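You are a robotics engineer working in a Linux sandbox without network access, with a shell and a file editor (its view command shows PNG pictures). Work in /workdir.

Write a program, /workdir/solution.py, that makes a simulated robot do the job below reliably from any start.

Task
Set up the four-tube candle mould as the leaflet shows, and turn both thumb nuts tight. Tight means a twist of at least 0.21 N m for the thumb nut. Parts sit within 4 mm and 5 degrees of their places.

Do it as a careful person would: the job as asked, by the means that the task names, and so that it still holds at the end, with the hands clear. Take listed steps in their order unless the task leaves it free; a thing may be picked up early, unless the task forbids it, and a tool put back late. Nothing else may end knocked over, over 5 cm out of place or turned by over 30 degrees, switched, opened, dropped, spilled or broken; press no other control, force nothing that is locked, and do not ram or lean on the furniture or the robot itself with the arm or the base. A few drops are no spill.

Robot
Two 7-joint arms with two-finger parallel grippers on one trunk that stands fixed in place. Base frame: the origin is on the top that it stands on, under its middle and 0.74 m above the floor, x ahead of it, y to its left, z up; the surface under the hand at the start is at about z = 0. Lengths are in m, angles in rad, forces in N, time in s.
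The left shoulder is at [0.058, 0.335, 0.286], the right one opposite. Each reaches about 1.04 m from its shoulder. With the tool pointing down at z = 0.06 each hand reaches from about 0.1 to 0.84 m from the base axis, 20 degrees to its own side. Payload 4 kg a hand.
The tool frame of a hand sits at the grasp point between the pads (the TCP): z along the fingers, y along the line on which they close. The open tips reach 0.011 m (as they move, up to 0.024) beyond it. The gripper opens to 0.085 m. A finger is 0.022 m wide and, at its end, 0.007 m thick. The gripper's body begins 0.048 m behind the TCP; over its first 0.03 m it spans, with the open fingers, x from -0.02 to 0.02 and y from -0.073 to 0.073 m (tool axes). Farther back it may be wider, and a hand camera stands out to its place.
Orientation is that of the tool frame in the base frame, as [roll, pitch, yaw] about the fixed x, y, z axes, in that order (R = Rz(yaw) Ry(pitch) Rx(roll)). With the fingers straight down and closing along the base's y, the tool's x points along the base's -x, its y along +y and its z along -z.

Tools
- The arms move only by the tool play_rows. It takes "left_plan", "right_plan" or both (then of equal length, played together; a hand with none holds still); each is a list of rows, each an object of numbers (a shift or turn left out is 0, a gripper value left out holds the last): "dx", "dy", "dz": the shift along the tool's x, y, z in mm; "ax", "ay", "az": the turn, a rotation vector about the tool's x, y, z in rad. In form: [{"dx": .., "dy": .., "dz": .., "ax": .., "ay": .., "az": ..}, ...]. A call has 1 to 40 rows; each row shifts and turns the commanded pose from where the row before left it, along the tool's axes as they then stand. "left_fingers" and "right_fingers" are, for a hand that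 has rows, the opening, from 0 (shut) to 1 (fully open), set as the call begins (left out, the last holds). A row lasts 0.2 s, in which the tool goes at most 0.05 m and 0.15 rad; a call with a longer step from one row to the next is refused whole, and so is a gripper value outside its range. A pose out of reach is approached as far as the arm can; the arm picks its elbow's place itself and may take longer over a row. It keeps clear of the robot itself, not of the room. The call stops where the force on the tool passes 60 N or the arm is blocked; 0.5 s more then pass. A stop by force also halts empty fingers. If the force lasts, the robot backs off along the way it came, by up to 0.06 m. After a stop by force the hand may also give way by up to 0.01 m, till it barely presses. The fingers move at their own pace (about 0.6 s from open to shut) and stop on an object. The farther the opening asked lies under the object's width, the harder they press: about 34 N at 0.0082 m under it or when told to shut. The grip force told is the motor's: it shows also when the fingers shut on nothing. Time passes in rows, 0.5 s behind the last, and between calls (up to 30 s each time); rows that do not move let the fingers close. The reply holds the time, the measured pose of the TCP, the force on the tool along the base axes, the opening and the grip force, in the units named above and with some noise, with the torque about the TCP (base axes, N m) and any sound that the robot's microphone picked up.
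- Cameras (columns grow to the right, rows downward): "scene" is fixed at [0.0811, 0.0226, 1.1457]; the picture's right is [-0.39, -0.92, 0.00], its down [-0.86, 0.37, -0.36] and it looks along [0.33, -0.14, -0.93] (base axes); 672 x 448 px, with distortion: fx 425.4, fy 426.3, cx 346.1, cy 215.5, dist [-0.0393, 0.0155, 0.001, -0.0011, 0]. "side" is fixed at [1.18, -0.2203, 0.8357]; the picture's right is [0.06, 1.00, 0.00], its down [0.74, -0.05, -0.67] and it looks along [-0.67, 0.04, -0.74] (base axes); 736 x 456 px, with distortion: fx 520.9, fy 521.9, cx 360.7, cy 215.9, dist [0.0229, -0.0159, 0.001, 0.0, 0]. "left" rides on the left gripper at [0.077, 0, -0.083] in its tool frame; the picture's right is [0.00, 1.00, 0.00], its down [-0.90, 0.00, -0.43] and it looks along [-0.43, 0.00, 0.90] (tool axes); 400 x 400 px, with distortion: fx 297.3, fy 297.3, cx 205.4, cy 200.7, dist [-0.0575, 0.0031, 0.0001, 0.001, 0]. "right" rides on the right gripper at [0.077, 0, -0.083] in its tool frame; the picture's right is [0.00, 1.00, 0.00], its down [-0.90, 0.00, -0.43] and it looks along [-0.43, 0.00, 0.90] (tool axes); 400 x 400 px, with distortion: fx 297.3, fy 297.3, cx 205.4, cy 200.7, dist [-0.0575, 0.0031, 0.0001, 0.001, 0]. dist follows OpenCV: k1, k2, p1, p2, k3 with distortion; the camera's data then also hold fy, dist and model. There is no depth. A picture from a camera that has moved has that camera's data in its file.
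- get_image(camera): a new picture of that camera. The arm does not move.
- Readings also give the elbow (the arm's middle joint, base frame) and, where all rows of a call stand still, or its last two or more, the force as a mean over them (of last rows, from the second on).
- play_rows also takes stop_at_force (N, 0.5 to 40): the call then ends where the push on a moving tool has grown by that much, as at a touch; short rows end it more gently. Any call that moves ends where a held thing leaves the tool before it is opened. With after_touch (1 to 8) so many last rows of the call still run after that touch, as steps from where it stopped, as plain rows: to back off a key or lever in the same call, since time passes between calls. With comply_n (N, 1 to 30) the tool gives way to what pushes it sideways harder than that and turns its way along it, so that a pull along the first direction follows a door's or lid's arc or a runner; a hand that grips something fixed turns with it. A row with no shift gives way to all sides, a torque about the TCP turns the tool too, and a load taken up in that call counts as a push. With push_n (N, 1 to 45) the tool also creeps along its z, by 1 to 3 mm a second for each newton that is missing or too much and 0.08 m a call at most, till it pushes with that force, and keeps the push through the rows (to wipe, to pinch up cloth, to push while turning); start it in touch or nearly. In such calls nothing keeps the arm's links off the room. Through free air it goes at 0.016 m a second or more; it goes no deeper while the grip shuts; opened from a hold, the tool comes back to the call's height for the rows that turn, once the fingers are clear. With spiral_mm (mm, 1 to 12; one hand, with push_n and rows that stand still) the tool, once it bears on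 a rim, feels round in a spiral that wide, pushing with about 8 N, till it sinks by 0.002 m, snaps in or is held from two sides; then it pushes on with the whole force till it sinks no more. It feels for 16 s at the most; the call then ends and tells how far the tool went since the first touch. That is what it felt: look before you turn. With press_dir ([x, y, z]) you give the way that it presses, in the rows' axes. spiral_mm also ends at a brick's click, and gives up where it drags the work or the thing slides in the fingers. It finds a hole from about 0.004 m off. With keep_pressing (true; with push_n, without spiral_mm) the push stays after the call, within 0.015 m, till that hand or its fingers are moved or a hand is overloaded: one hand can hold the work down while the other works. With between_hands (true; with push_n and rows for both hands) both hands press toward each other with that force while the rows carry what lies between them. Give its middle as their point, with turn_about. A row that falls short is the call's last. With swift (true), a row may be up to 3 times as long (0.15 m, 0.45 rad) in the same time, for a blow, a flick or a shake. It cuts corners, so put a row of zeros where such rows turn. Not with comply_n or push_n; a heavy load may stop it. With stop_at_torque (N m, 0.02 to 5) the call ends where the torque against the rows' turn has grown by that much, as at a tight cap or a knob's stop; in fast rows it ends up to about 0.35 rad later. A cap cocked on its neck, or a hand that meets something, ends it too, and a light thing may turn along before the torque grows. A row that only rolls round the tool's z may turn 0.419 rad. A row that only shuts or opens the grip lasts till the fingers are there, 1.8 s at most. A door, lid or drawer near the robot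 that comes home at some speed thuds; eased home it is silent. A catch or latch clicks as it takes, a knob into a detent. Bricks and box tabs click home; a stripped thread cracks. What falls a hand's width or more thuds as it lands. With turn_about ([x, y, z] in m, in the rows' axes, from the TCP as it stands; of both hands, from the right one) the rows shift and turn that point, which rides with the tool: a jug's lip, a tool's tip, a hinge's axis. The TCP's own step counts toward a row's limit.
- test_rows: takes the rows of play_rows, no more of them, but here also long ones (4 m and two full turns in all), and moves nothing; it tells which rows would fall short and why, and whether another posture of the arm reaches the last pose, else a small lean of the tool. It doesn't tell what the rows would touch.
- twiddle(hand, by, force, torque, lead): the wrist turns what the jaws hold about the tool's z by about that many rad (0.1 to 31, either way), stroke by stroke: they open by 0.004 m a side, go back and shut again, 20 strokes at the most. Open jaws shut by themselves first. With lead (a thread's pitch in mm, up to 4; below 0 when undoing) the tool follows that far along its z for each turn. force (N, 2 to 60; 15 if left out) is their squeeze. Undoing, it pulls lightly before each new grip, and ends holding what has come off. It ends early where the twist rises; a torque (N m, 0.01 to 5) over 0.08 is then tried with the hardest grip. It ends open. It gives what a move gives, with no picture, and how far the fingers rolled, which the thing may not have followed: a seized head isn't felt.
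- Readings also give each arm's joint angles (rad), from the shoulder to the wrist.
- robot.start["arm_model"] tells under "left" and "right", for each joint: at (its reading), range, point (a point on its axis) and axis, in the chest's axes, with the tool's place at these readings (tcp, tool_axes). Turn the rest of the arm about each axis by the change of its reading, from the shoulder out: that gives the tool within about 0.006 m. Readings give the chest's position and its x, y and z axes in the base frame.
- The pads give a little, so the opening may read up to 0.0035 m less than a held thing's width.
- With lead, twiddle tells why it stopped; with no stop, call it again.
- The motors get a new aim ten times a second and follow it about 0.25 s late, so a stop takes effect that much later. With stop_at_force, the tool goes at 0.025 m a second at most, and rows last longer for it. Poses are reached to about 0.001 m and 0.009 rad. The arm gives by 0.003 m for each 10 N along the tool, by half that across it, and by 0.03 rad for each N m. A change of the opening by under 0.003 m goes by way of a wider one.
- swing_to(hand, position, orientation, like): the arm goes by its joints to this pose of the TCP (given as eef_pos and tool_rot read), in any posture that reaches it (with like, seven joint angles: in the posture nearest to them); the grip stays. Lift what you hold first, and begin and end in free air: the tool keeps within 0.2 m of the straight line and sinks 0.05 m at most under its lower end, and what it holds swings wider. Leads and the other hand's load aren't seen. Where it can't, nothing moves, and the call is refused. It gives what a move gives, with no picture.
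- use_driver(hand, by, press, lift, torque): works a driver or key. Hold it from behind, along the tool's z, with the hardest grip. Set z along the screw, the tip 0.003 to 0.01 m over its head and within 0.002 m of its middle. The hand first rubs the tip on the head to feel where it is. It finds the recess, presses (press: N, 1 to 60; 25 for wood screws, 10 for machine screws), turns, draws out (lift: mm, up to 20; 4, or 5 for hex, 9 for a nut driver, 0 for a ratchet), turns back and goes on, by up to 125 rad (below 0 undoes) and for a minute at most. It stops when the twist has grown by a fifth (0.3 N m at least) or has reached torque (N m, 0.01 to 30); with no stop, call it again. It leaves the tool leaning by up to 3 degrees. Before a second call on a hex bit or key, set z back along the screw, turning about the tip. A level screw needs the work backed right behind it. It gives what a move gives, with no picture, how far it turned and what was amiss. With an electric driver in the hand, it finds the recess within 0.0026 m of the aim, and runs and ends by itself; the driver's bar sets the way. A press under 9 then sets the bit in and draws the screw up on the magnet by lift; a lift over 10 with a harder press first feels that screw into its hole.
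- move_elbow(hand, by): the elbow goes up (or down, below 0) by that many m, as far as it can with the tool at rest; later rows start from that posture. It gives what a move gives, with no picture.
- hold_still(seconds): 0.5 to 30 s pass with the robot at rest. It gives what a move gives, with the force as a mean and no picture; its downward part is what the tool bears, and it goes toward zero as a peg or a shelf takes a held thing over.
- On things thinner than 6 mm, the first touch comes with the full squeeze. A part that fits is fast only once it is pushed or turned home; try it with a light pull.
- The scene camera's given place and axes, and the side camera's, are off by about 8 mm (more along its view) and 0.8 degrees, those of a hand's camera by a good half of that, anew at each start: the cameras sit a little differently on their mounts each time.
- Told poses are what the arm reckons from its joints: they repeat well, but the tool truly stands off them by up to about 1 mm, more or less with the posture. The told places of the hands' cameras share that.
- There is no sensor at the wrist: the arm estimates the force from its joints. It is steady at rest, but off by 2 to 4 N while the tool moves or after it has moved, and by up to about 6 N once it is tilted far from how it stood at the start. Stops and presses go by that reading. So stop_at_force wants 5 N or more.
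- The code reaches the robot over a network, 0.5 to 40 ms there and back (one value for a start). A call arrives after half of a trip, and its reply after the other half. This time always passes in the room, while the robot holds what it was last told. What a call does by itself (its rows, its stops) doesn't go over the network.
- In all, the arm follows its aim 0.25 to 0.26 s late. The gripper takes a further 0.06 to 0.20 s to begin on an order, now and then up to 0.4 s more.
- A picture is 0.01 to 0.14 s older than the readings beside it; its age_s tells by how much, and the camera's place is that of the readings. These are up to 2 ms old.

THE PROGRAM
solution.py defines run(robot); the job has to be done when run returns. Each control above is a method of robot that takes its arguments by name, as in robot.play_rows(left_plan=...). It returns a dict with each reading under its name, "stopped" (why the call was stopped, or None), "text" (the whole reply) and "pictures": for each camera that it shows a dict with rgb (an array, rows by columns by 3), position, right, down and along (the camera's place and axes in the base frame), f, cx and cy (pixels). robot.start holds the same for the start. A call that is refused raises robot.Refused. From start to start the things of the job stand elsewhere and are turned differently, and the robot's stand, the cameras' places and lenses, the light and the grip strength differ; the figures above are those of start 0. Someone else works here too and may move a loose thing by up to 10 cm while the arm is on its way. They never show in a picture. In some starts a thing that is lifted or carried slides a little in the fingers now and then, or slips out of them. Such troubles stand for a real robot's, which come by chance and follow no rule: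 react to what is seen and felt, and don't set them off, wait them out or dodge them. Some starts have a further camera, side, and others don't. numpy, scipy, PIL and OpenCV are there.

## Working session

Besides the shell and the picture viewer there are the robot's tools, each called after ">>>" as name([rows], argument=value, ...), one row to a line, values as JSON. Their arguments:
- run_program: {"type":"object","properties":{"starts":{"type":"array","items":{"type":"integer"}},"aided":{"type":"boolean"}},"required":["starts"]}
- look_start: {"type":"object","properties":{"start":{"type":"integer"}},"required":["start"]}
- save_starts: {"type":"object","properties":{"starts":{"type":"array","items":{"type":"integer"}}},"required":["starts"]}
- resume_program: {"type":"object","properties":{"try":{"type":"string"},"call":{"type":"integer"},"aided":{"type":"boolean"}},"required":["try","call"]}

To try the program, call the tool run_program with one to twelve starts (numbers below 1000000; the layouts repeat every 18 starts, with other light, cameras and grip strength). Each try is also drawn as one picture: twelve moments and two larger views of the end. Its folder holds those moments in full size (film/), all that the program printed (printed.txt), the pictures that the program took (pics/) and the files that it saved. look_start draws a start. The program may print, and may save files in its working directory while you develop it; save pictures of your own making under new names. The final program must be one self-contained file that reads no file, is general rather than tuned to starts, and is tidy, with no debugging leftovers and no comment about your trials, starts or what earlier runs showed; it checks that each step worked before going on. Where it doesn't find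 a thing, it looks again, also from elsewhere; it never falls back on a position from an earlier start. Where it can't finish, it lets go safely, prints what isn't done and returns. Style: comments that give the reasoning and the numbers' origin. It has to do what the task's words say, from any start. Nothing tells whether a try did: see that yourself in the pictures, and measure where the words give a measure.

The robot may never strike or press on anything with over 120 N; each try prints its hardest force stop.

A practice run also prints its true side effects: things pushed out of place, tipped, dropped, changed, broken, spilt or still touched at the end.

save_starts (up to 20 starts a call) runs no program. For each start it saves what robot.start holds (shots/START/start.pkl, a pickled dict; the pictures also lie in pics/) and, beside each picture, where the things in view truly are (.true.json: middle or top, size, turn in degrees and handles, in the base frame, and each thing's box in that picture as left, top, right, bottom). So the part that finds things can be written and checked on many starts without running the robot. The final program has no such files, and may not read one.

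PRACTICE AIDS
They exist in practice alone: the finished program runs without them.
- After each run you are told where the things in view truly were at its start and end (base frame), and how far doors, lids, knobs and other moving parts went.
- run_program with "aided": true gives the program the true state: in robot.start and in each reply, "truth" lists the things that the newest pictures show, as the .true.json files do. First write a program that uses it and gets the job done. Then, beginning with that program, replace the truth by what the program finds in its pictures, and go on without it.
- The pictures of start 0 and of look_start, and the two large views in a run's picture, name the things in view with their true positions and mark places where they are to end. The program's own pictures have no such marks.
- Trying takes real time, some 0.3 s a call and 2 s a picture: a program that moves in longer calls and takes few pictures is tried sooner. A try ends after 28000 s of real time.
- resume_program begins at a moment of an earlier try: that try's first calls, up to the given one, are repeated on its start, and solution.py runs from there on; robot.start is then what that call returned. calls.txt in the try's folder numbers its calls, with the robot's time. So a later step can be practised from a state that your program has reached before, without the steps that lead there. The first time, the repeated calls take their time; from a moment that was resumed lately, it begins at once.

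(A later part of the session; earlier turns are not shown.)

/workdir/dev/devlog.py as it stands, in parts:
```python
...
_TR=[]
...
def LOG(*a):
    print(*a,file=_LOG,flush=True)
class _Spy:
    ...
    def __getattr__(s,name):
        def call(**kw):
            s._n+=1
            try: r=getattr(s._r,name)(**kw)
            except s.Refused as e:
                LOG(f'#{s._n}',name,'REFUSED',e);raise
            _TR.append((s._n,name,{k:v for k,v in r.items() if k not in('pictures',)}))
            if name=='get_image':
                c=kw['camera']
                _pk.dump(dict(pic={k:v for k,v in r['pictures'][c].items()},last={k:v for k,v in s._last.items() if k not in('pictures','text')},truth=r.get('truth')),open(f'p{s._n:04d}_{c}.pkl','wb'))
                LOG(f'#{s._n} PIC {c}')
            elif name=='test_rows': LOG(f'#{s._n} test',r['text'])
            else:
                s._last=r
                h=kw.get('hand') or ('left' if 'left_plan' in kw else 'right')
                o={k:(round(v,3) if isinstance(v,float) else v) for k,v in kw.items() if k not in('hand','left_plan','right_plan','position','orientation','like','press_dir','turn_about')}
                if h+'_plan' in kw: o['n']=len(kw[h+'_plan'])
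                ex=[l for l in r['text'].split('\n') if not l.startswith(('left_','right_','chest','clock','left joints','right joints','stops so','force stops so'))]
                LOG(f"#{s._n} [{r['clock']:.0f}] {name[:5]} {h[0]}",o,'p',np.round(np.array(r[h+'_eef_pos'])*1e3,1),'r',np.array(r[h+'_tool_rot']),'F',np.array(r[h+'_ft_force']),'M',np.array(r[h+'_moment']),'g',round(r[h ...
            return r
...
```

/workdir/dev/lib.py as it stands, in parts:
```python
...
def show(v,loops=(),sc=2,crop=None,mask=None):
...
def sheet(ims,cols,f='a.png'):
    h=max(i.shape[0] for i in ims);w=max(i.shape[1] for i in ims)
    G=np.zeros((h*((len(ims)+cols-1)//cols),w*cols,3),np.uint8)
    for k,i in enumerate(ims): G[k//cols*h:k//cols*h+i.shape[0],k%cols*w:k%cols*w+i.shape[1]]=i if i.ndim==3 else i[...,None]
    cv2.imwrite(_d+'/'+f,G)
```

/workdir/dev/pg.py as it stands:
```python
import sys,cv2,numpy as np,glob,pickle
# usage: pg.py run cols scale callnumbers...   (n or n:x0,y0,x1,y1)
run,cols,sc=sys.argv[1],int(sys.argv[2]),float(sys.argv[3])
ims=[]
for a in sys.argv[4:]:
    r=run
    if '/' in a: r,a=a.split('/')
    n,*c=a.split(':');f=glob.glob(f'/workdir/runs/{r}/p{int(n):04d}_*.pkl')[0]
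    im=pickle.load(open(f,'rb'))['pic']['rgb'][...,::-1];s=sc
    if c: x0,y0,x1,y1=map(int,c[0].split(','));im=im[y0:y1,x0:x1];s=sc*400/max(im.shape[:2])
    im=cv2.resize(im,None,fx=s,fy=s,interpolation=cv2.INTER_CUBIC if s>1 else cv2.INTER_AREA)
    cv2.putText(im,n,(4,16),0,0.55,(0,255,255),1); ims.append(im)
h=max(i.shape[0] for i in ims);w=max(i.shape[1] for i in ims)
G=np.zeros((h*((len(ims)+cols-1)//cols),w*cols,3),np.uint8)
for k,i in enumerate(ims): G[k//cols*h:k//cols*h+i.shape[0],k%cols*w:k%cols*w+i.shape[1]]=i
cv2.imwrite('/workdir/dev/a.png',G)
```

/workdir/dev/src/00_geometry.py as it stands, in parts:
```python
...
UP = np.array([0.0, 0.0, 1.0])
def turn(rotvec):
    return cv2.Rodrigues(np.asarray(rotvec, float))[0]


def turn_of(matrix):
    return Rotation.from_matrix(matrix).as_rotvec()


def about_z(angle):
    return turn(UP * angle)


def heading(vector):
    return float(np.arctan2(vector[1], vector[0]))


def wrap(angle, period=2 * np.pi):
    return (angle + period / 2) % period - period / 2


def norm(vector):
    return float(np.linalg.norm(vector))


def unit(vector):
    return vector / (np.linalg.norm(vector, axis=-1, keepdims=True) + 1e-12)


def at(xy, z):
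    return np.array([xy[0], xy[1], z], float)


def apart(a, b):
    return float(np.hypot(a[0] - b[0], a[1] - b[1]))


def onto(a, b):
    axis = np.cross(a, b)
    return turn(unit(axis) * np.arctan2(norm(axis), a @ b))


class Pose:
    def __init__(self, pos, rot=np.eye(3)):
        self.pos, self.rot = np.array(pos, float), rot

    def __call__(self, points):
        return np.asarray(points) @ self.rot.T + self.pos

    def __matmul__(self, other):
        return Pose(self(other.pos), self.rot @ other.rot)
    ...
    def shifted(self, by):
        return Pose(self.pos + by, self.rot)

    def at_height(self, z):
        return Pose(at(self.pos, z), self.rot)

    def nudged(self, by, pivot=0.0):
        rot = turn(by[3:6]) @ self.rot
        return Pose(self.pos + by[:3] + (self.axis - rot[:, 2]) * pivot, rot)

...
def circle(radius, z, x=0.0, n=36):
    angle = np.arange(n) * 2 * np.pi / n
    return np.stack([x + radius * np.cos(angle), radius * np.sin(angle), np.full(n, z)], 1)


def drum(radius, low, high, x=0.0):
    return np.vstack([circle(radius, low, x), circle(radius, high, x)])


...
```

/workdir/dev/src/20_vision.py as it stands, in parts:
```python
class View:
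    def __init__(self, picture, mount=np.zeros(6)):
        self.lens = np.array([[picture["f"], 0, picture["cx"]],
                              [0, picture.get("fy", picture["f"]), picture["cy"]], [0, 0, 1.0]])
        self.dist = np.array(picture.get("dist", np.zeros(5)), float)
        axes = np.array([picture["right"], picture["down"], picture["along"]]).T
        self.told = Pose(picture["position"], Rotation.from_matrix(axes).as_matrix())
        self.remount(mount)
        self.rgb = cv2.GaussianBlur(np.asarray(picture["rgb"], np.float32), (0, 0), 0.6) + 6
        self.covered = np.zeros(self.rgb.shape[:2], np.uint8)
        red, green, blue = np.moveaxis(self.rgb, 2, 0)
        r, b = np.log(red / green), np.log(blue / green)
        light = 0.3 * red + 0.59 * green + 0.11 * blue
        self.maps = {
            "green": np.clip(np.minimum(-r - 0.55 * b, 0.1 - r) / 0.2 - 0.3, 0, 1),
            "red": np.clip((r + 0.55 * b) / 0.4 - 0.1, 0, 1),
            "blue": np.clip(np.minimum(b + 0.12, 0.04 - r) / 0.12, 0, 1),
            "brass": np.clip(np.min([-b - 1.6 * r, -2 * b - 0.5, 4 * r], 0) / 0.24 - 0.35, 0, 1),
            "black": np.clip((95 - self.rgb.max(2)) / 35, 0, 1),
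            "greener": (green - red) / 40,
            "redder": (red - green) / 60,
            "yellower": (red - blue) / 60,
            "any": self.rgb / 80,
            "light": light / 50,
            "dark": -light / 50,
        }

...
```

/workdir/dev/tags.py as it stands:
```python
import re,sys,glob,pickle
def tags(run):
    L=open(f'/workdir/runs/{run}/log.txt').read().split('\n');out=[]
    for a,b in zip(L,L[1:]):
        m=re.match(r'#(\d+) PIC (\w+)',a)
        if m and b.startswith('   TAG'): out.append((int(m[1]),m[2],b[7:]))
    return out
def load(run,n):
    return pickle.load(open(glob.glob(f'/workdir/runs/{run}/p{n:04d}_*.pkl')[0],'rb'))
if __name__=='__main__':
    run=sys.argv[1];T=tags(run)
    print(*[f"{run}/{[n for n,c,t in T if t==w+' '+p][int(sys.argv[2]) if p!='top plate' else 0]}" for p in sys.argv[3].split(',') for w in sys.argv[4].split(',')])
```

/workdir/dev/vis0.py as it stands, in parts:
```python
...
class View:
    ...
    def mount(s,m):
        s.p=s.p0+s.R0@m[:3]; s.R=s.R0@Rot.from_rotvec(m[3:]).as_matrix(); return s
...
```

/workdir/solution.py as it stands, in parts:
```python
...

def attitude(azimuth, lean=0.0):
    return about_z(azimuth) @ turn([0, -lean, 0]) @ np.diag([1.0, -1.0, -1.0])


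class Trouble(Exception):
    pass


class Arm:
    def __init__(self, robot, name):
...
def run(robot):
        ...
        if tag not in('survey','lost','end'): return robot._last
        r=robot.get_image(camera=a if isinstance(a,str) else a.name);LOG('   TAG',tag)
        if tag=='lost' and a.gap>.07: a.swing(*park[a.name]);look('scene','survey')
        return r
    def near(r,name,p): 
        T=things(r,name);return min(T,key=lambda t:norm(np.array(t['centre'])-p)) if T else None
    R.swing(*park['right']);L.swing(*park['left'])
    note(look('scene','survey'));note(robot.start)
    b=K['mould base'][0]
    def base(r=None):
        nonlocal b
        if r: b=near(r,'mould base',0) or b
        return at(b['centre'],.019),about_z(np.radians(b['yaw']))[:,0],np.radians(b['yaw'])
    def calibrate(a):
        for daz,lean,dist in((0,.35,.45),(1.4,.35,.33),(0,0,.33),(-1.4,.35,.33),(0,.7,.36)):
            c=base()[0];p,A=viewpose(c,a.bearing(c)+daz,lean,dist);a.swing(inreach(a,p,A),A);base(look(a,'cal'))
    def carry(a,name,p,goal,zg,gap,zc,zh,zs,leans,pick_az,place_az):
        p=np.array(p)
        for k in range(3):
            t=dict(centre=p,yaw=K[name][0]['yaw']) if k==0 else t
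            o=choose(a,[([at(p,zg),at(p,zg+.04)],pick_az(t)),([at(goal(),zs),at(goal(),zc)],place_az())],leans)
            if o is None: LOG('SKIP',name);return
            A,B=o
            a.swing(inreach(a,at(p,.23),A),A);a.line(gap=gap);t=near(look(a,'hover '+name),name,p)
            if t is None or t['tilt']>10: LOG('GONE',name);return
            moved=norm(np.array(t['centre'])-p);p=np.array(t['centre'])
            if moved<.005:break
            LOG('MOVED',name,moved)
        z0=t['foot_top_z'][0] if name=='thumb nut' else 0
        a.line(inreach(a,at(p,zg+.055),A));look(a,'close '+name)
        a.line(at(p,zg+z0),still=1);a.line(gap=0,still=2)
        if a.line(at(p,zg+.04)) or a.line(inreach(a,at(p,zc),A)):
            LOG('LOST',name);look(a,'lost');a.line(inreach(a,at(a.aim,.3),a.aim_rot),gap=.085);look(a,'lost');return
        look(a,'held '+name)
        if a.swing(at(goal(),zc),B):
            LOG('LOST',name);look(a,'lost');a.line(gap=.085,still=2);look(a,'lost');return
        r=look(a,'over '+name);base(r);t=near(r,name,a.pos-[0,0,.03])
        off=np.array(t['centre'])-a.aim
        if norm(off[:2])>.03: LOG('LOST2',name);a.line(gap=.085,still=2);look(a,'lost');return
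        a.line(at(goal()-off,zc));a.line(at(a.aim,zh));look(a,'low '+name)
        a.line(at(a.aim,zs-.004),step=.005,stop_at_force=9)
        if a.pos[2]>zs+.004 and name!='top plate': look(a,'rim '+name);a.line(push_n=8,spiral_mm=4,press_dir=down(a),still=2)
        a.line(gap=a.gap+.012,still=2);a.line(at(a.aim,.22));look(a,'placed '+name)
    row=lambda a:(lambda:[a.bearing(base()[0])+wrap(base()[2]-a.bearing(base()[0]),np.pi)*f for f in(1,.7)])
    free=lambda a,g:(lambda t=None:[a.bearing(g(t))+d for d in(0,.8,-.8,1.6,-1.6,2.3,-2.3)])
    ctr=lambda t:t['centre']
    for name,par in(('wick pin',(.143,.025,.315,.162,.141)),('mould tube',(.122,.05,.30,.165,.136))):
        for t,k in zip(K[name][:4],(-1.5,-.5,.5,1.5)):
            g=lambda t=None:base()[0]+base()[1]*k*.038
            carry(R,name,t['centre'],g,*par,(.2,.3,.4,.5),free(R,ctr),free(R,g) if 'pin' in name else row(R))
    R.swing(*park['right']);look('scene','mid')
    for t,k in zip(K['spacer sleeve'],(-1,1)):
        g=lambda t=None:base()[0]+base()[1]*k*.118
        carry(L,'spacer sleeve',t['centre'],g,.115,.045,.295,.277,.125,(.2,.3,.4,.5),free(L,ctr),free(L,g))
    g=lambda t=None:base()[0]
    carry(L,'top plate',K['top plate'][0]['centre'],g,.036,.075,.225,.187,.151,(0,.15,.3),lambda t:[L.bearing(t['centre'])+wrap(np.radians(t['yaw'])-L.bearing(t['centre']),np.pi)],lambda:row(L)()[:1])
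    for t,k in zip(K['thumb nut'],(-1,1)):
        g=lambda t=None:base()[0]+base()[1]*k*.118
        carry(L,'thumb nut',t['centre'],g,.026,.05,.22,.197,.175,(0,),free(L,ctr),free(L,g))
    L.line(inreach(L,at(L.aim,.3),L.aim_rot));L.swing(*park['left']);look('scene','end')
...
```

View /workdir/dev/a.png

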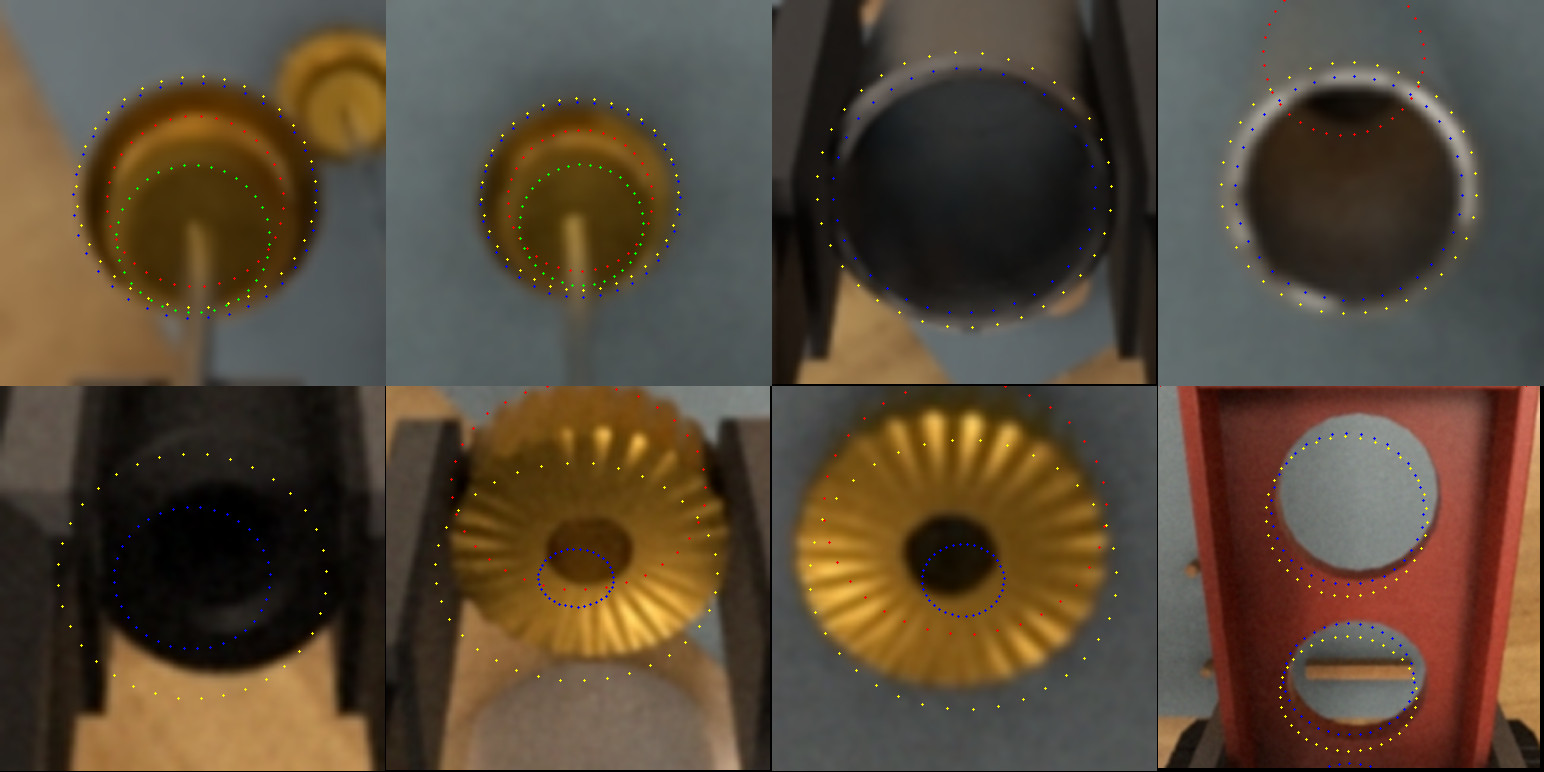

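```bash
cd /workdir && grep -h -B3 "swing.*left the tool" runs/012_*/log.txt | cut -c1-330 | head -12; echo; dev/lg 011_start0 200 | sed -n 18,50p; grep -h "twidd" runs/008_start6/log.txt | cut -c1-420
```

```text
#86 [144] play_ r {'right_fingers': 0.0, 'n': 3} p [ 712.6 -293.9  122. ] r [-3.14  -0.199  0.056] F [ 0.4 -0.1 -2.5] M [-0.11 -0.03 -0.09] g 26.9 37.9
#87 [145] play_ r {'n': 2} p [ 713.2 -293.6  162.1] r [-3.14  -0.199  0.056] F [ 1.3  0.2 -3.8] M [-0.22  0.   -0.26] g 26.9 38.1
#88 [147] play_ r {'n': 5} p [ 713.  -294.1  300. ] r [-3.14  -0.199  0.054] F [ 1.3  0.5 -1.9] M [-0.29  0.18 -0.25] g 0.0 13.2 heard: thud
#89 [148] swing r {} p [ 710.2 -282.4  300.1] r [-3.133 -0.2    0.066] F [ 1.2  2.7 -1.7] M [-0.55  0.2  -0.1 ] g 0.0 27.4 q [ 0.25  0.73  0.47  0.87 -0.35  1.4   0.17] stopped (right hand): the held thing left the tool; the commanded pose is now the measured one
--
#86 [140] play_ r {'right_fingers': 0.0, 'n': 3} p [ 722.2 -291.6  121.7] r [-3.138 -0.203  0.052] F [-1.3 -2.1 -0.5] M [ 0.34 -0.27  0.01] g 27.2 23.4
#87 [141] play_ r {'n': 2} p [ 722.4 -292.3  161.9] r [-3.138 -0.203  0.052] F [-0.2 -0.1 -2.6] M [-0.04 -0.19  0.05] g 27.2 23.8
#88 [143] play_ r {'n': 5} p [ 722.7 -292.3  300. ] r [-3.142 -0.199  0.054] F [-0.5  0.4 -1.7] M [-0.12 -0.19  0.  ] g 0.0 19.6 heard: thud
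#89 [144] swing r {} p [ 722.8 -292.4  300.2] r [-3.142 -0.199  0.054] F [-2.1  1.3 -1.9] M [-0.23 -0.47 -0.02] g 0.0 19.4 q [ 0.23  0.77  0.48  0.79 -0.36  1.44  0.16] stopped (right hand): the held thing left the tool; the commanded pose is now the measured one
--
#99 [155] play_ r {'right_fingers': 0.0, 'n': 3} p [ 672.6 -336.1  122.5] r [-3.141 -0.204 -0.009] F [-1.6  0.6  2.6] M [-0.16 -0.31  0.07] g 26.8 24.0
#100 [156] play_ r {'n': 2} p [ 673.2 -336.3  162.3] r [-3.141 -0.202 -0.009] F [-2.7 -0.7 -2.6] M [ 0.03 -0.69  0.01] g 26.8 23.9

 TAG close wick pin
#19 [50] r {n: 3} p [ 761.7 -144.8 143. ] r [ 3.142 -0.201 0.258] F [ 0.3 -0.4 0.8] g 25.3 0.0
#20 [52] r {f: 0.0, n: 3} p [ 761.7 -144.9 142.7] r [ 3.142 -0.201 0.258] F [ 0.5 -0.3 0.9] g 3.2 28.7
#21 [53] r {n: 2} p [ 761.4 -145.4 182.9] r [ 3.142 -0.201 0.258] F [0.5 0.2 0.4] g 3.2 29.0
#22 [54] r {n: 5} p [ 726.7 -154.9 313.9] r [ 3.142 -0.199 0.257] F [-0.1 -0.5 -1.9] g 3.2 28.8
 TAG held wick pin
#24 [58] swing r {} p [451.8 -25.7 315.4] r [-3.138 -0.201 0.662] F [ 2. -1.3 1.8] g 3.2 29.0 q [ 1.01 0.32 0.49 1.5 -0.19 1.17 0.17]
 TAG over wick pin
#26 [58] r {n: 1} p [452.2 -25.4 314.7] r [-3.14 -0.201 0.662] F [ 1.7 -0.8 1.6] g 3.2 29.0
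#27 [60] r {n: 6} p [452. -25.9 161.5] r [-3.14 -0.201 0.662] F [1.2 0.9 0.7] g 3.2 28.6
 TAG low wick pin
#29 [62] r {stop_at_force: 6, n: 6} p [452.4 -25.7 140.6] r [-3.14 -0.201 0.66 ] F [ 0.5 -0.5 3. ] g 3.2 28.6 STOP6 touch
#30 [63] r {f: 0.179, n: 3} p [452.4 -25.7 140.5] r [-3.141 -0.201 0.66 ] F [ 0.6 -0.6 2.6] g 14.8 0.0
#31 [64] r {n: 3} p [451.8 -26.3 220.3] r [-3.14 -0.202 0.661] F [1.2 0.3 0.9] g 14.8 0.1
 TAG placed wick pin
#33 [67] swing r {} p [ 712. -188.1 229.3] r [-3.141 -0.197 0.218] F [1.5 0.4 1.6] g 14.8 0.1 q [ 0.41 0.8 0.48 0.97 -0.38 1.24 0.21]
#34 [68] r {f: 0.294, n: 1} p [ 712. -187.9 229.6] r [-3.142 -0.199 0.212] F [ 1.4 -0.6 2.1] g 24.9 0.1
 TAG hover wick pin
#36 [69] r {n: 2} p [ 711.7 -187.7 198.2] r [-3.142 -0.199 0.212] F [ 0.3 -0.6 3.6] g 24.9 0.0
 TAG close wick pin
#38 [70] r {n: 3} p [ 711.9 -188.5 142.4] r [-3.142 -0.199 0.21 ] F [-0.1 -1.4 1.6] g 24.9 0.0
#39 [72] r {f: 0.0, n: 3} p [ 711.9 -188.5 142.3] r [-3.142 -0.199 0.21 ] F [ 0. -1.2 1.5] g 3.2 29.2
#40 [72] r {n: 2} p [ 711.6 -188.1 182.5] r [-3.142 -0.197 0.21 ] F [ 0.9 -0.3 -0.2] g 3.2 28.6
#41 [74] r {n: 5} p [ 711.3 -188.4 314.9] r [-3.14 -0.197 0.21 ] F [-0.7 -1.5 -0.5] g 3.2 28.6
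 TAG held wick pin
#43 [76] swing r {} p [484.1 -5.3 314.5] r [ 3.141 -0.197 0.649] F [-1. 0.7 -0.4] g 3.2 28.9 q [ 0.94 0.41 0.45 1.36 -0.21 1.21 0.16]
 TAG over wick pin
#45 [77] r {n: 1} p [485.4 -6.9 315.1] r [ 3.141 -0.197 0.648] F [-1.1 0.6 -0.2] g 3.2 29.4
#46 [79] r {n: 6} p [485.6 -6.9 161.3] r [ 3.141 -0.197 0.648] F [0.6 0.3 0.8] g 3.2 29.1
 TAG low wick pin
#48 [81] r {stop_at_force: 6, n: 6} p [485.7 -6.7 140.2] r [ 3.141 -0.199 0.648] F [-0.5 1.7 2. ] g 3.2 29.0 STOP6 touch
#49 [82] r {f: 0.179, n: 3} p [485.7 -6.6 140.2] r [ 3.142 -0.199 0.656] F [-0.9 0.9 1.5] g 14.8 0.0
#50 [83] r {n: 3} p [485.5 -7.3 220.5] r [ 3.142 -0.199 0.656] F [-0.7 -0.7 0.8] g 14.8 0.1
#19 [375] twidd l {'by': 6.28, 'lead': 1.25, 'torque': 0.35} p [515.3  90.7 173.6] r [-3.14   0.002  2.655] F [ 0.4  1.2 -0.5] M [-0.26 -0.2   0.  ] g 43.9 0.0 q [ 0.02  0.76 -0.85  1.45  0.59  1.2   2.68] fingers rolled: 6.283 strokes: 3
#22 [448] twidd l {'by': 31, 'lead': 1.25, 'torque': 0.35} p [516.1  89.9 170.5] r [ 3.14  -0.009  2.302] F [ 1.3  1.2 -2.4] M [-0.31  0.1   0.13] g 43.9 0.1 q [-0.02  0.82 -0.96  1.43  0.68  1.25  2.97] fingers rolled: 16.057 strokes: 6
#25 [520] twidd l {'by': 31, 'lead': 1.25, 'torque': 0.35} p [515.1  90.8 167.7] r [3.136 0.009 2.292] F [ 0.2  1.7 -1.4] M [-0.35 -0.11 -0.21] g 43.9 0.0 q [-0.03  0.81 -0.97  1.46  0.7   1.22  2.97] fingers rolled: 15.708 strokes: 6
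#28 [540] twidd l {'by': 31, 'lead': 1.25, 'torque': 0.35} p [515.2  90.8 167.6] r [-3.138 -0.002 -1.033] F [ 2.3  0.7 -0.2] M [ 0.05 -0.04 -0.04] g 43.9 0.1 q [ 0.34  0.62 -0.23  1.47  0.16  1.06  0.42] fingers rolled: 0.017 strokes: 2 stopped: the twist at the wrist rose to the torque asked for
#54 [597] twidd l {'by': 6.28, 'lead': 1.25, 'torque': 0.35} p [363.3 -90.2 173.6] r [3.138 0.017 2.216] F [ 1.2  1.  -0.9] M [-0.2  -0.1  -0.08] g 43.9 0.1 q [ 0.45  0.78 -0.92  1.45  0.65  1.21  2.62] fingers rolled: 6.283 strokes: 3
#57 [670] twidd l {'by': 31, 'lead': 1.25, 'torque': 0.35} p [362.1 -88.6 171.4] r [3.129 0.016 1.862] F [ 0.3  1.5 -1.4] M [-0.14 -0.11  0.17] g 43.2 0.1 q [ 0.4   0.84 -1.04  1.46  0.75  1.25  2.9 ] fingers rolled: 16.057 strokes: 6
#60 [741] twidd l {'by': 31, 'lead': 1.25, 'torque': 0.35} p [362.4 -88.9 169.7] r [-3.134  0.022  1.852] F [ 1.5 -0.4  0.1] M [0.16 0.18 0.01] g 44.3 0.0 q [ 0.39  0.85 -1.06  1.46  0.75  1.25  2.91] fingers rolled: 15.708 strokes: 6
#63 [762] twidd l {'by': 31, 'lead': 1.25, 'torque': 0.35} p [362.3 -89.1 170. ] r [-3.14  -0.019 -1.419] F [ 0.6 -0.1 -1.4] M [ 0.05 -0.13  0.07] g 44.3 0.0 q [ 0.75  0.63 -0.31  1.48  0.2   1.06  0.31] fingers rolled: 0.017 strokes: 2 stopped: the twist at the wrist rose to the torque asked for
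```

```bash
cd /workdir && python3 dev/pg.py 012_start100 3 1.2 92 94 012_start110/55 012_start110/94 012_start110/160 011_start0/5 2>&1 | tail -1; python3 - <<'E'
import pickle,glob,numpy as np
np.set_printoptions(precision=1,suppress=True,linewidth=200)
for f in sorted(glob.glob('shots/*/start.pkl')):
    s=pickle.load(open(f,'rb'));l=np.array(s['left_joint angles']);r=np.array(s['right_joint angles'])
    if abs(l[0])>1 or l[1]<0.1 or abs(l[2])>1.3 or abs(r[0])>.8: print(f.split('/')[1],l,np.round(s['left_eef_pos'],2).tolist(),r,np.round(s['right_eef_pos'],2).tolist())
E
```

```text
103 [ 0.1  0.4 -0.6  1.5  0.2  1.3  2.4] [0.44, 0.12, 0.28] [ 2.2 -0.5  1.3  1.7  0.5  1.6  2.3] [0.38, -0.25, 0.34]
11 [-0.6  0.7 -1.4  1.5  0.7  1.5  2.3] [0.48, 0.26, 0.3] [-0.5  0.4  0.4  1.4 -0.2  1.3 -2.3] [0.41, -0.65, 0.29]
122 [ 0.   0.3 -0.5  1.5  0.1  1.4  2.6] [0.43, 0.16, 0.34] [-0.9  0.1 -0.   1.7  0.   1.3 -2.3] [0.29, -0.59, 0.32]
127 [-0.1  0.3 -0.7  1.5  0.2  1.4  2.5] [0.43, 0.16, 0.34] [ 2.3 -0.6  1.6  1.7  0.6  1.5  2.4] [0.46, -0.29, 0.3]
135 [ 0.2  0.4 -0.6  1.5  0.2  1.3  2.4] [0.45, 0.1, 0.28] [-0.9  0.1  0.   1.6  0.   1.4 -2.2] [0.27, -0.6, 0.36]
139 [ 0.   0.3 -0.6  1.6  0.2  1.3  2.6] [0.43, 0.16, 0.31] [ 2.2 -0.5  1.4  1.7  0.5  1.5  2.3] [0.39, -0.24, 0.33]
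```

View /workdir/dev/a.png

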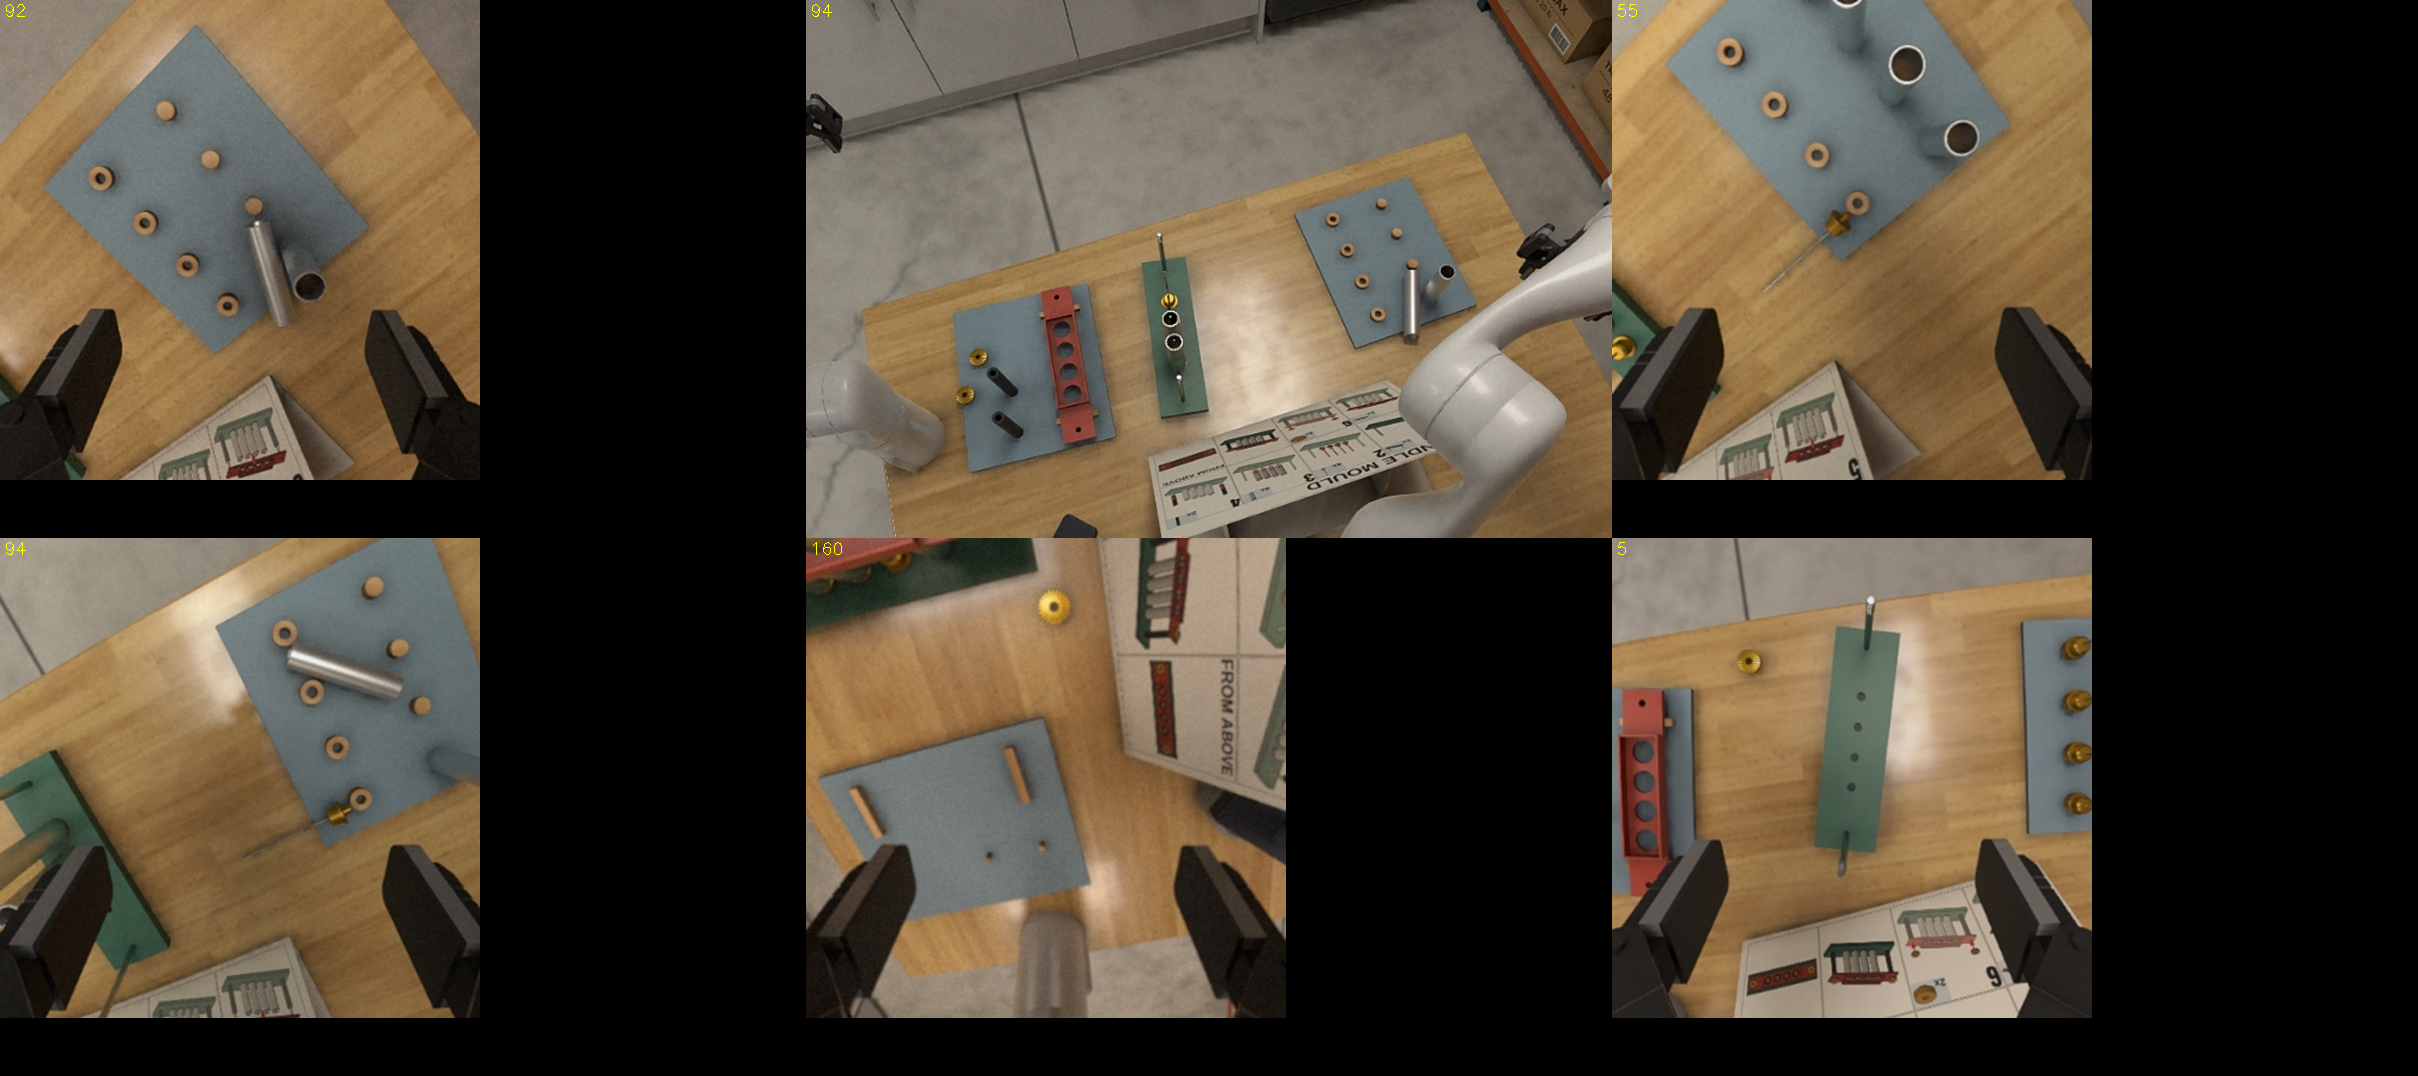

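```bash
cd /workdir/dev && cp src/20_vision.py old_vision.py && rm src/20_vision.py && python3 - <<'E'
s=open('src/00_geometry.py').read()
a=s.index('def drum')
s=s[:a]+'''def ticks(low, high, step):
    return np.linspace(low, high, int(np.ceil((high - low) / step)) + 1)


def drum(radius, low, high, x=0.0):
    return np.vstack([circle(radius, z, x) for z in ticks(low, high, 0.01)])


def box(xs, ys, zs, step=1.0):
    return np.stack(np.meshgrid(*[ticks(*ends, step) for ends in (xs, ys, zs)]), -1).reshape(-1, 3)
'''
s=s.replace('''class Pose:''','''def attitude(azimuth, lean=0.0):
    return about_z(azimuth) @ turn([0, -lean, 0]) @ np.diag([1.0, -1.0, -1.0])


class Trouble(Exception):
    pass


class Pose:''')
open('src/00_geometry.py','w').write(s)
E
cat > src/10_vision.py <<'E'


class View:
    def __init__(self, picture, mount=np.zeros(6)):
        self.lens = np.array([[picture["f"], 0, picture["cx"]],
                              [0, picture.get("fy", picture["f"]), picture["cy"]], [0, 0, 1.0]])
        self.dist = np.array(picture.get("dist", np.zeros(5)), float)
        axes = np.array([picture["right"], picture["down"], picture["along"]]).T
        self.told = Pose(picture["position"], Rotation.from_matrix(axes).as_matrix())
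        self.remount(mount)
        self.rgb = cv2.GaussianBlur(np.asarray(picture["rgb"], np.float32), (0, 0), 0.6) + 6
        self.covered = np.zeros(self.rgb.shape[:2], np.uint8)
        red, green, blue = np.moveaxis(self.rgb, 2, 0)
        r, b = np.log(red / green), np.log(blue / green)
        light = 0.3 * red + 0.59 * green + 0.11 * blue
        colours = {
            "green": np.minimum(-r - 0.55 * b, 0.1 - r) / 0.2 - 0.3,
            "red": (r + 0.55 * b) / 0.4 - 0.1,
            "blue": np.minimum(b + 0.14, 0.04 - r) / 0.12,
            "brass": np.min([-b - 1.6 * r, -2 * b - 0.5, 4 * r], 0) / 0.24 - 0.35,
            "wood": np.min([r - 0.08, 0.5 - r, -0.2 - b, 0.75 + b], 0) / 0.1,
            "grey": np.min([r + 0.04, 0.24 - r, 0.32 + b], 0) / 0.08,
            "black": (95 - self.rgb.max(2)) / 35,
        }
        self.maps = {name: np.clip(share, 0, 1) for name, share in colours.items()}
        self.maps.update(greener=(green - red) / 40, redder=(red - green) / 40,
                         lighter=light / 50, darker=-light / 50, any=self.rgb / 80)

    def remount(self, mount):
        self.camera = self.told @ Pose(mount[:3], turn(mount[3:]))

    def project(self, points):
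        local = (np.asarray(points) - self.camera.pos) @ self.camera.rot
        depth = np.maximum(local[..., 2], 1e-3)
        x, y = local[..., 0] / depth, local[..., 1] / depth
        k1, k2, p1, p2, k3 = self.dist
        rr = np.minimum(x * x + y * y, 1.5)
        gain = 1 + rr * (k1 + rr * (k2 + rr * k3)) + 2 * np.clip(p1 * y + p2 * x, -0.01, 0.01)
        return np.stack([x * gain + p2 * rr, y * gain + p1 * rr], -1) * np.diag(self.lens)[:2] + self.lens[:2, 2]

    def on_level(self, pixels, z):
        flat = cv2.undistortPoints(np.asarray(pixels, float).reshape(-1, 1, 2), self.lens, self.dist)[:, 0]
        rays = unit(np.column_stack([flat, np.ones(len(flat))]) @ self.camera.rot.T)
        return self.camera.pos + rays * (z - self.camera.pos[2]) / np.minimum(rays[:, 2:], -0.05)

    def sample(self, name, pixels):
        image, grid = self.maps[name], np.asarray(pixels, np.float32)
        values = cv2.remap(image, grid.reshape(len(grid), -1, 2), None, cv2.INTER_LINEAR,
                           borderMode=cv2.BORDER_REPLICATE)
        return values.reshape(grid.shape[:-1] + image.shape[2:])

    def shadow(self, solids):
        mask = np.zeros_like(self.covered)
        for solid in solids:
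            hull = cv2.convexHull(np.clip(self.project(solid), -8000, 8000).round().astype(np.int32))
            cv2.fillConvexPoly(mask, hull, 1)
        return cv2.dilate(mask, np.ones((5, 5), np.uint8))

    def shows(self, pixels, hidden=0):
        height, width = self.covered.shape
        u, v = np.moveaxis(np.asarray(pixels).round().astype(int), -1, 0)
        inside = (u > 2) & (u < width - 3) & (v > 2) & (v < height - 3)
        return inside & ((self.covered | hidden)[v.clip(0, height - 1), u.clip(0, width - 1)] == 0)

    def outline(self, pose, solid):
        pixels = self.project(pose(solid)).astype(np.float32)
        hull = cv2.convexHull(pixels, clockwise=True, returnPoints=False)[:, 0]
        hull = np.append(hull, hull[0])
        way = np.append(0, np.cumsum(np.linalg.norm(np.diff(pixels[hull], axis=0), axis=1)))
        marks = np.linspace(0, way[-1], int(np.clip(way[-1] / 3, 24, 200)), endpoint=False)
        return np.stack([np.interp(marks, way, coordinate) for coordinate in solid[hull].T], 1)

    def match(self, pose, edge, name, reach, hidden):
        pixels = self.project(pose(edge))
        along = unit(np.gradient(pixels, axis=0))
        outward = np.stack([-along[:, 1], along[:, 0]], 1)
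        steps = np.arange(-reach - 1.5, reach + 1.6, 0.25)
        profile = self.sample(name, pixels[:, None] + outward[:, None] * steps[:, None])
        fall, steps = profile[:, :-8] - profile[:, 8:], steps[4:-4]
        if name == "any":
            fall = np.linalg.norm(fall, axis=2)
        rows, best = np.arange(len(edge)), fall[:, 2:-2].argmax(1) + 2
        before, peak, after = fall[rows, best - 2], fall[rows, best], fall[rows, best + 2]
        vertex = 0.25 * (before - after) / np.minimum(before + after - 2 * peak, -1e-6)
        offset = steps[best] + np.clip(vertex, -0.5, 0.5)
        shown = self.shows(pixels, hidden)
        good = shown & (peak > 0.15)
        found = (pixels + outward * offset[:, None])[good]
        return (lambda pose: ((self.project(pose(edge[good])) - found) * outward[good]).sum(1)), shown.sum()

    def patches(self, name, z):
        mask = ((self.maps[name] > 0.5) & (self.covered == 0)).astype(np.uint8)
        mask = cv2.morphologyEx(mask, cv2.MORPH_CLOSE, np.ones((3, 3), np.uint8))
        for contour in cv2.findContours(mask, cv2.RETR_EXTERNAL, cv2.CHAIN_APPROX_NONE)[0]:
            if len(contour) >= 10:
                flat = self.on_level(contour, z)[:, :2].astype(np.float32)
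                middle, (length, width), angle = cv2.minAreaRect(flat)
                if length < width:
                    length, width, angle = width, length, angle + 90
                yield length, width, cv2.contourArea(flat), Pose(at(middle, z), about_z(np.radians(angle)))


def solve(residuals, x, slack, scale):
    for _ in range(2):
        now = residuals(x)
        jacobian = np.stack([(residuals(x + step) - now) * 1e3 for step in np.diag(slack) * 1e-3], 1)
        change = np.zeros(len(x))
        for _ in range(5):
            weight = 1 / (scale ** 2 + (now + jacobian @ change) ** 2 / 4)
            normal = jacobian.T @ (jacobian * weight[:, None]) + np.eye(len(x))
            change = -np.linalg.solve(normal, jacobian.T @ (weight * now) + x / slack)
        x = x + change * slack
    return x


def fit(views, edges, pose, slack, reaches, solids, pivot=0.0, mount=None):
    slack = np.maximum(slack, 1e-7)
    x = np.zeros(len(slack))
    masks = [view.shadow(solids) for view in views]

    def residuals(x):
        if mount is not None:
            mount[:] = x[6:]
            for view in views:
                view.remount(mount)
        moved = pose.nudged(x, pivot)
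        return np.concatenate([misses(moved) for misses, _ in matches])

    for reach in reaches:
        now = pose.nudged(x, pivot)
        matches = [view.match(now, edge, fine if reach < 2.5 else rough, reach, hidden)
                   for view, hidden in zip(views, masks) for edge, rough, fine in edges(view, now)
                   if reach < 2.5 or rough]
        x = solve(residuals, x, slack, max(0.3, reach / 5))
        residuals(x)
    return pose.nudged(x, pivot)


def support(views, edges, pose, solids):
    counts = {}
    for view in views:
        hidden = view.shadow(solids)
        for edge, rough, _ in edges(view, pose):
            if rough:
                misses, shown = view.match(pose, edge, rough, 3, hidden)
                for key in (view, rough):
                    counts[key] = counts.get(key, 0) + np.array([(abs(misses(pose)) < 1.8).sum(), shown])
    return min([hits / shown for hits, shown in counts.values() if shown >= 10], default=0.0)


class Survey:
    CELL, HALF = 0.0015, 0.27

    def __init__(self, views, middle):
        self.views = views
        span = np.arange(-self.HALF, self.HALF, self.CELL)
        self.grid = np.stack(np.meshgrid(span, span, [0.0]), -1)[:, :, 0] + at(middle, 0)
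        self.pixels = {}

    def plans(self, name, z):
        if z not in self.pixels:
            self.pixels[z] = [view.project(self.grid + UP * z) for view in self.views]
        return np.array([view.sample(name, pixels) * view.shows(pixels)
                         for view, pixels in zip(self.views, self.pixels[z])])

    def mean(self, plan, inside, size):
        span = np.arange(-int(size / self.CELL), int(size / self.CELL) + 1) * self.CELL
        kernel = inside(*np.meshgrid(span, span)).astype(np.float32)
        return cv2.filter2D(plan, -1, kernel / kernel.sum(), borderType=cv2.BORDER_CONSTANT)

    def ring(self, plan, inner, outer):
        return self.mean(plan, lambda x, y: (np.hypot(x, y) >= inner) & (np.hypot(x, y) <= outer), outer)

    def peaks(self, score, least, spacing, most=8):
        score = score.astype(np.float32)
        for _ in range(most):
            _, best, _, (column, row) = cv2.minMaxLoc(score)
            if best < least:
                return
            cv2.circle(score, (column, row), int(spacing / self.CELL), -np.inf, -1)
            yield row, column

    def spots(self, score, least, spacing=0.022):
        return [self.grid[cell] for cell in self.peaks(score, least, spacing)]

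    def bars(self, name, radius, length):
        z = radius + BOARD / 2
        plan, angles, scores = self.plans(name, z).min(0), np.arange(24) * np.pi / 24, []
        for c, s in zip(np.cos(angles), np.sin(angles)):
            bar, wide = [self.mean(plan, lambda x, y: (abs(c * x + s * y) < length / 2 + margin)
                                   & (abs(c * y - s * x) < radius + margin), 0.075) for margin in (-0.002, radius)]
            scores.append(bar - wide)
        for cell in self.peaks(np.max(scores, 0), 0.25, 0.025, 4):
            axis = about_z(angles[np.argmax([score[cell] for score in scores])])[:, 0]
            yield Pose(at(self.grid[cell], z) - axis * length / 2, onto(UP, axis))

    def clearings(self, radius, liking):
        for name, z in (("wood", 0.0), ("blue", BOARD)):
            bare = (cv2.blur(self.plans(name, z).max(0), (3, 3)) > 0.5).astype(np.uint8)
            room = cv2.distanceTransform(np.pad(bare, 1), cv2.DIST_L2, 3)[1:-1, 1:-1] * self.CELL
            for spot in self.spots(np.where(room > radius, room + liking, -1), -0.5, 0.08)[:5]:
                yield at(spot, z)


class Space:
    CELL, CORNER, SHAPE = 0.02, np.array([-0.3, -1.1, 0.01]), (75, 110, 15)

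    def __init__(self):
        self.cells = np.moveaxis(np.indices(self.SHAPE), 0, -1) * self.CELL + self.CORNER
        self.free = np.zeros(self.SHAPE, bool)

    def carve(self, view):
        ground = np.max([view.maps[name] for name in ("wood", "blue", "green", "red", "brass")], 0) > 0.5
        size = int(0.07 * view.lens[0, 0] / view.camera.pos[2]) | 1
        other = cv2.medianBlur((~ground).astype(np.uint8), size)
        self.free |= view.shows(view.project(self.cells), other)

    def doubt(self, points):
        low = points[points[:, 2] < self.CELL * self.SHAPE[2]]
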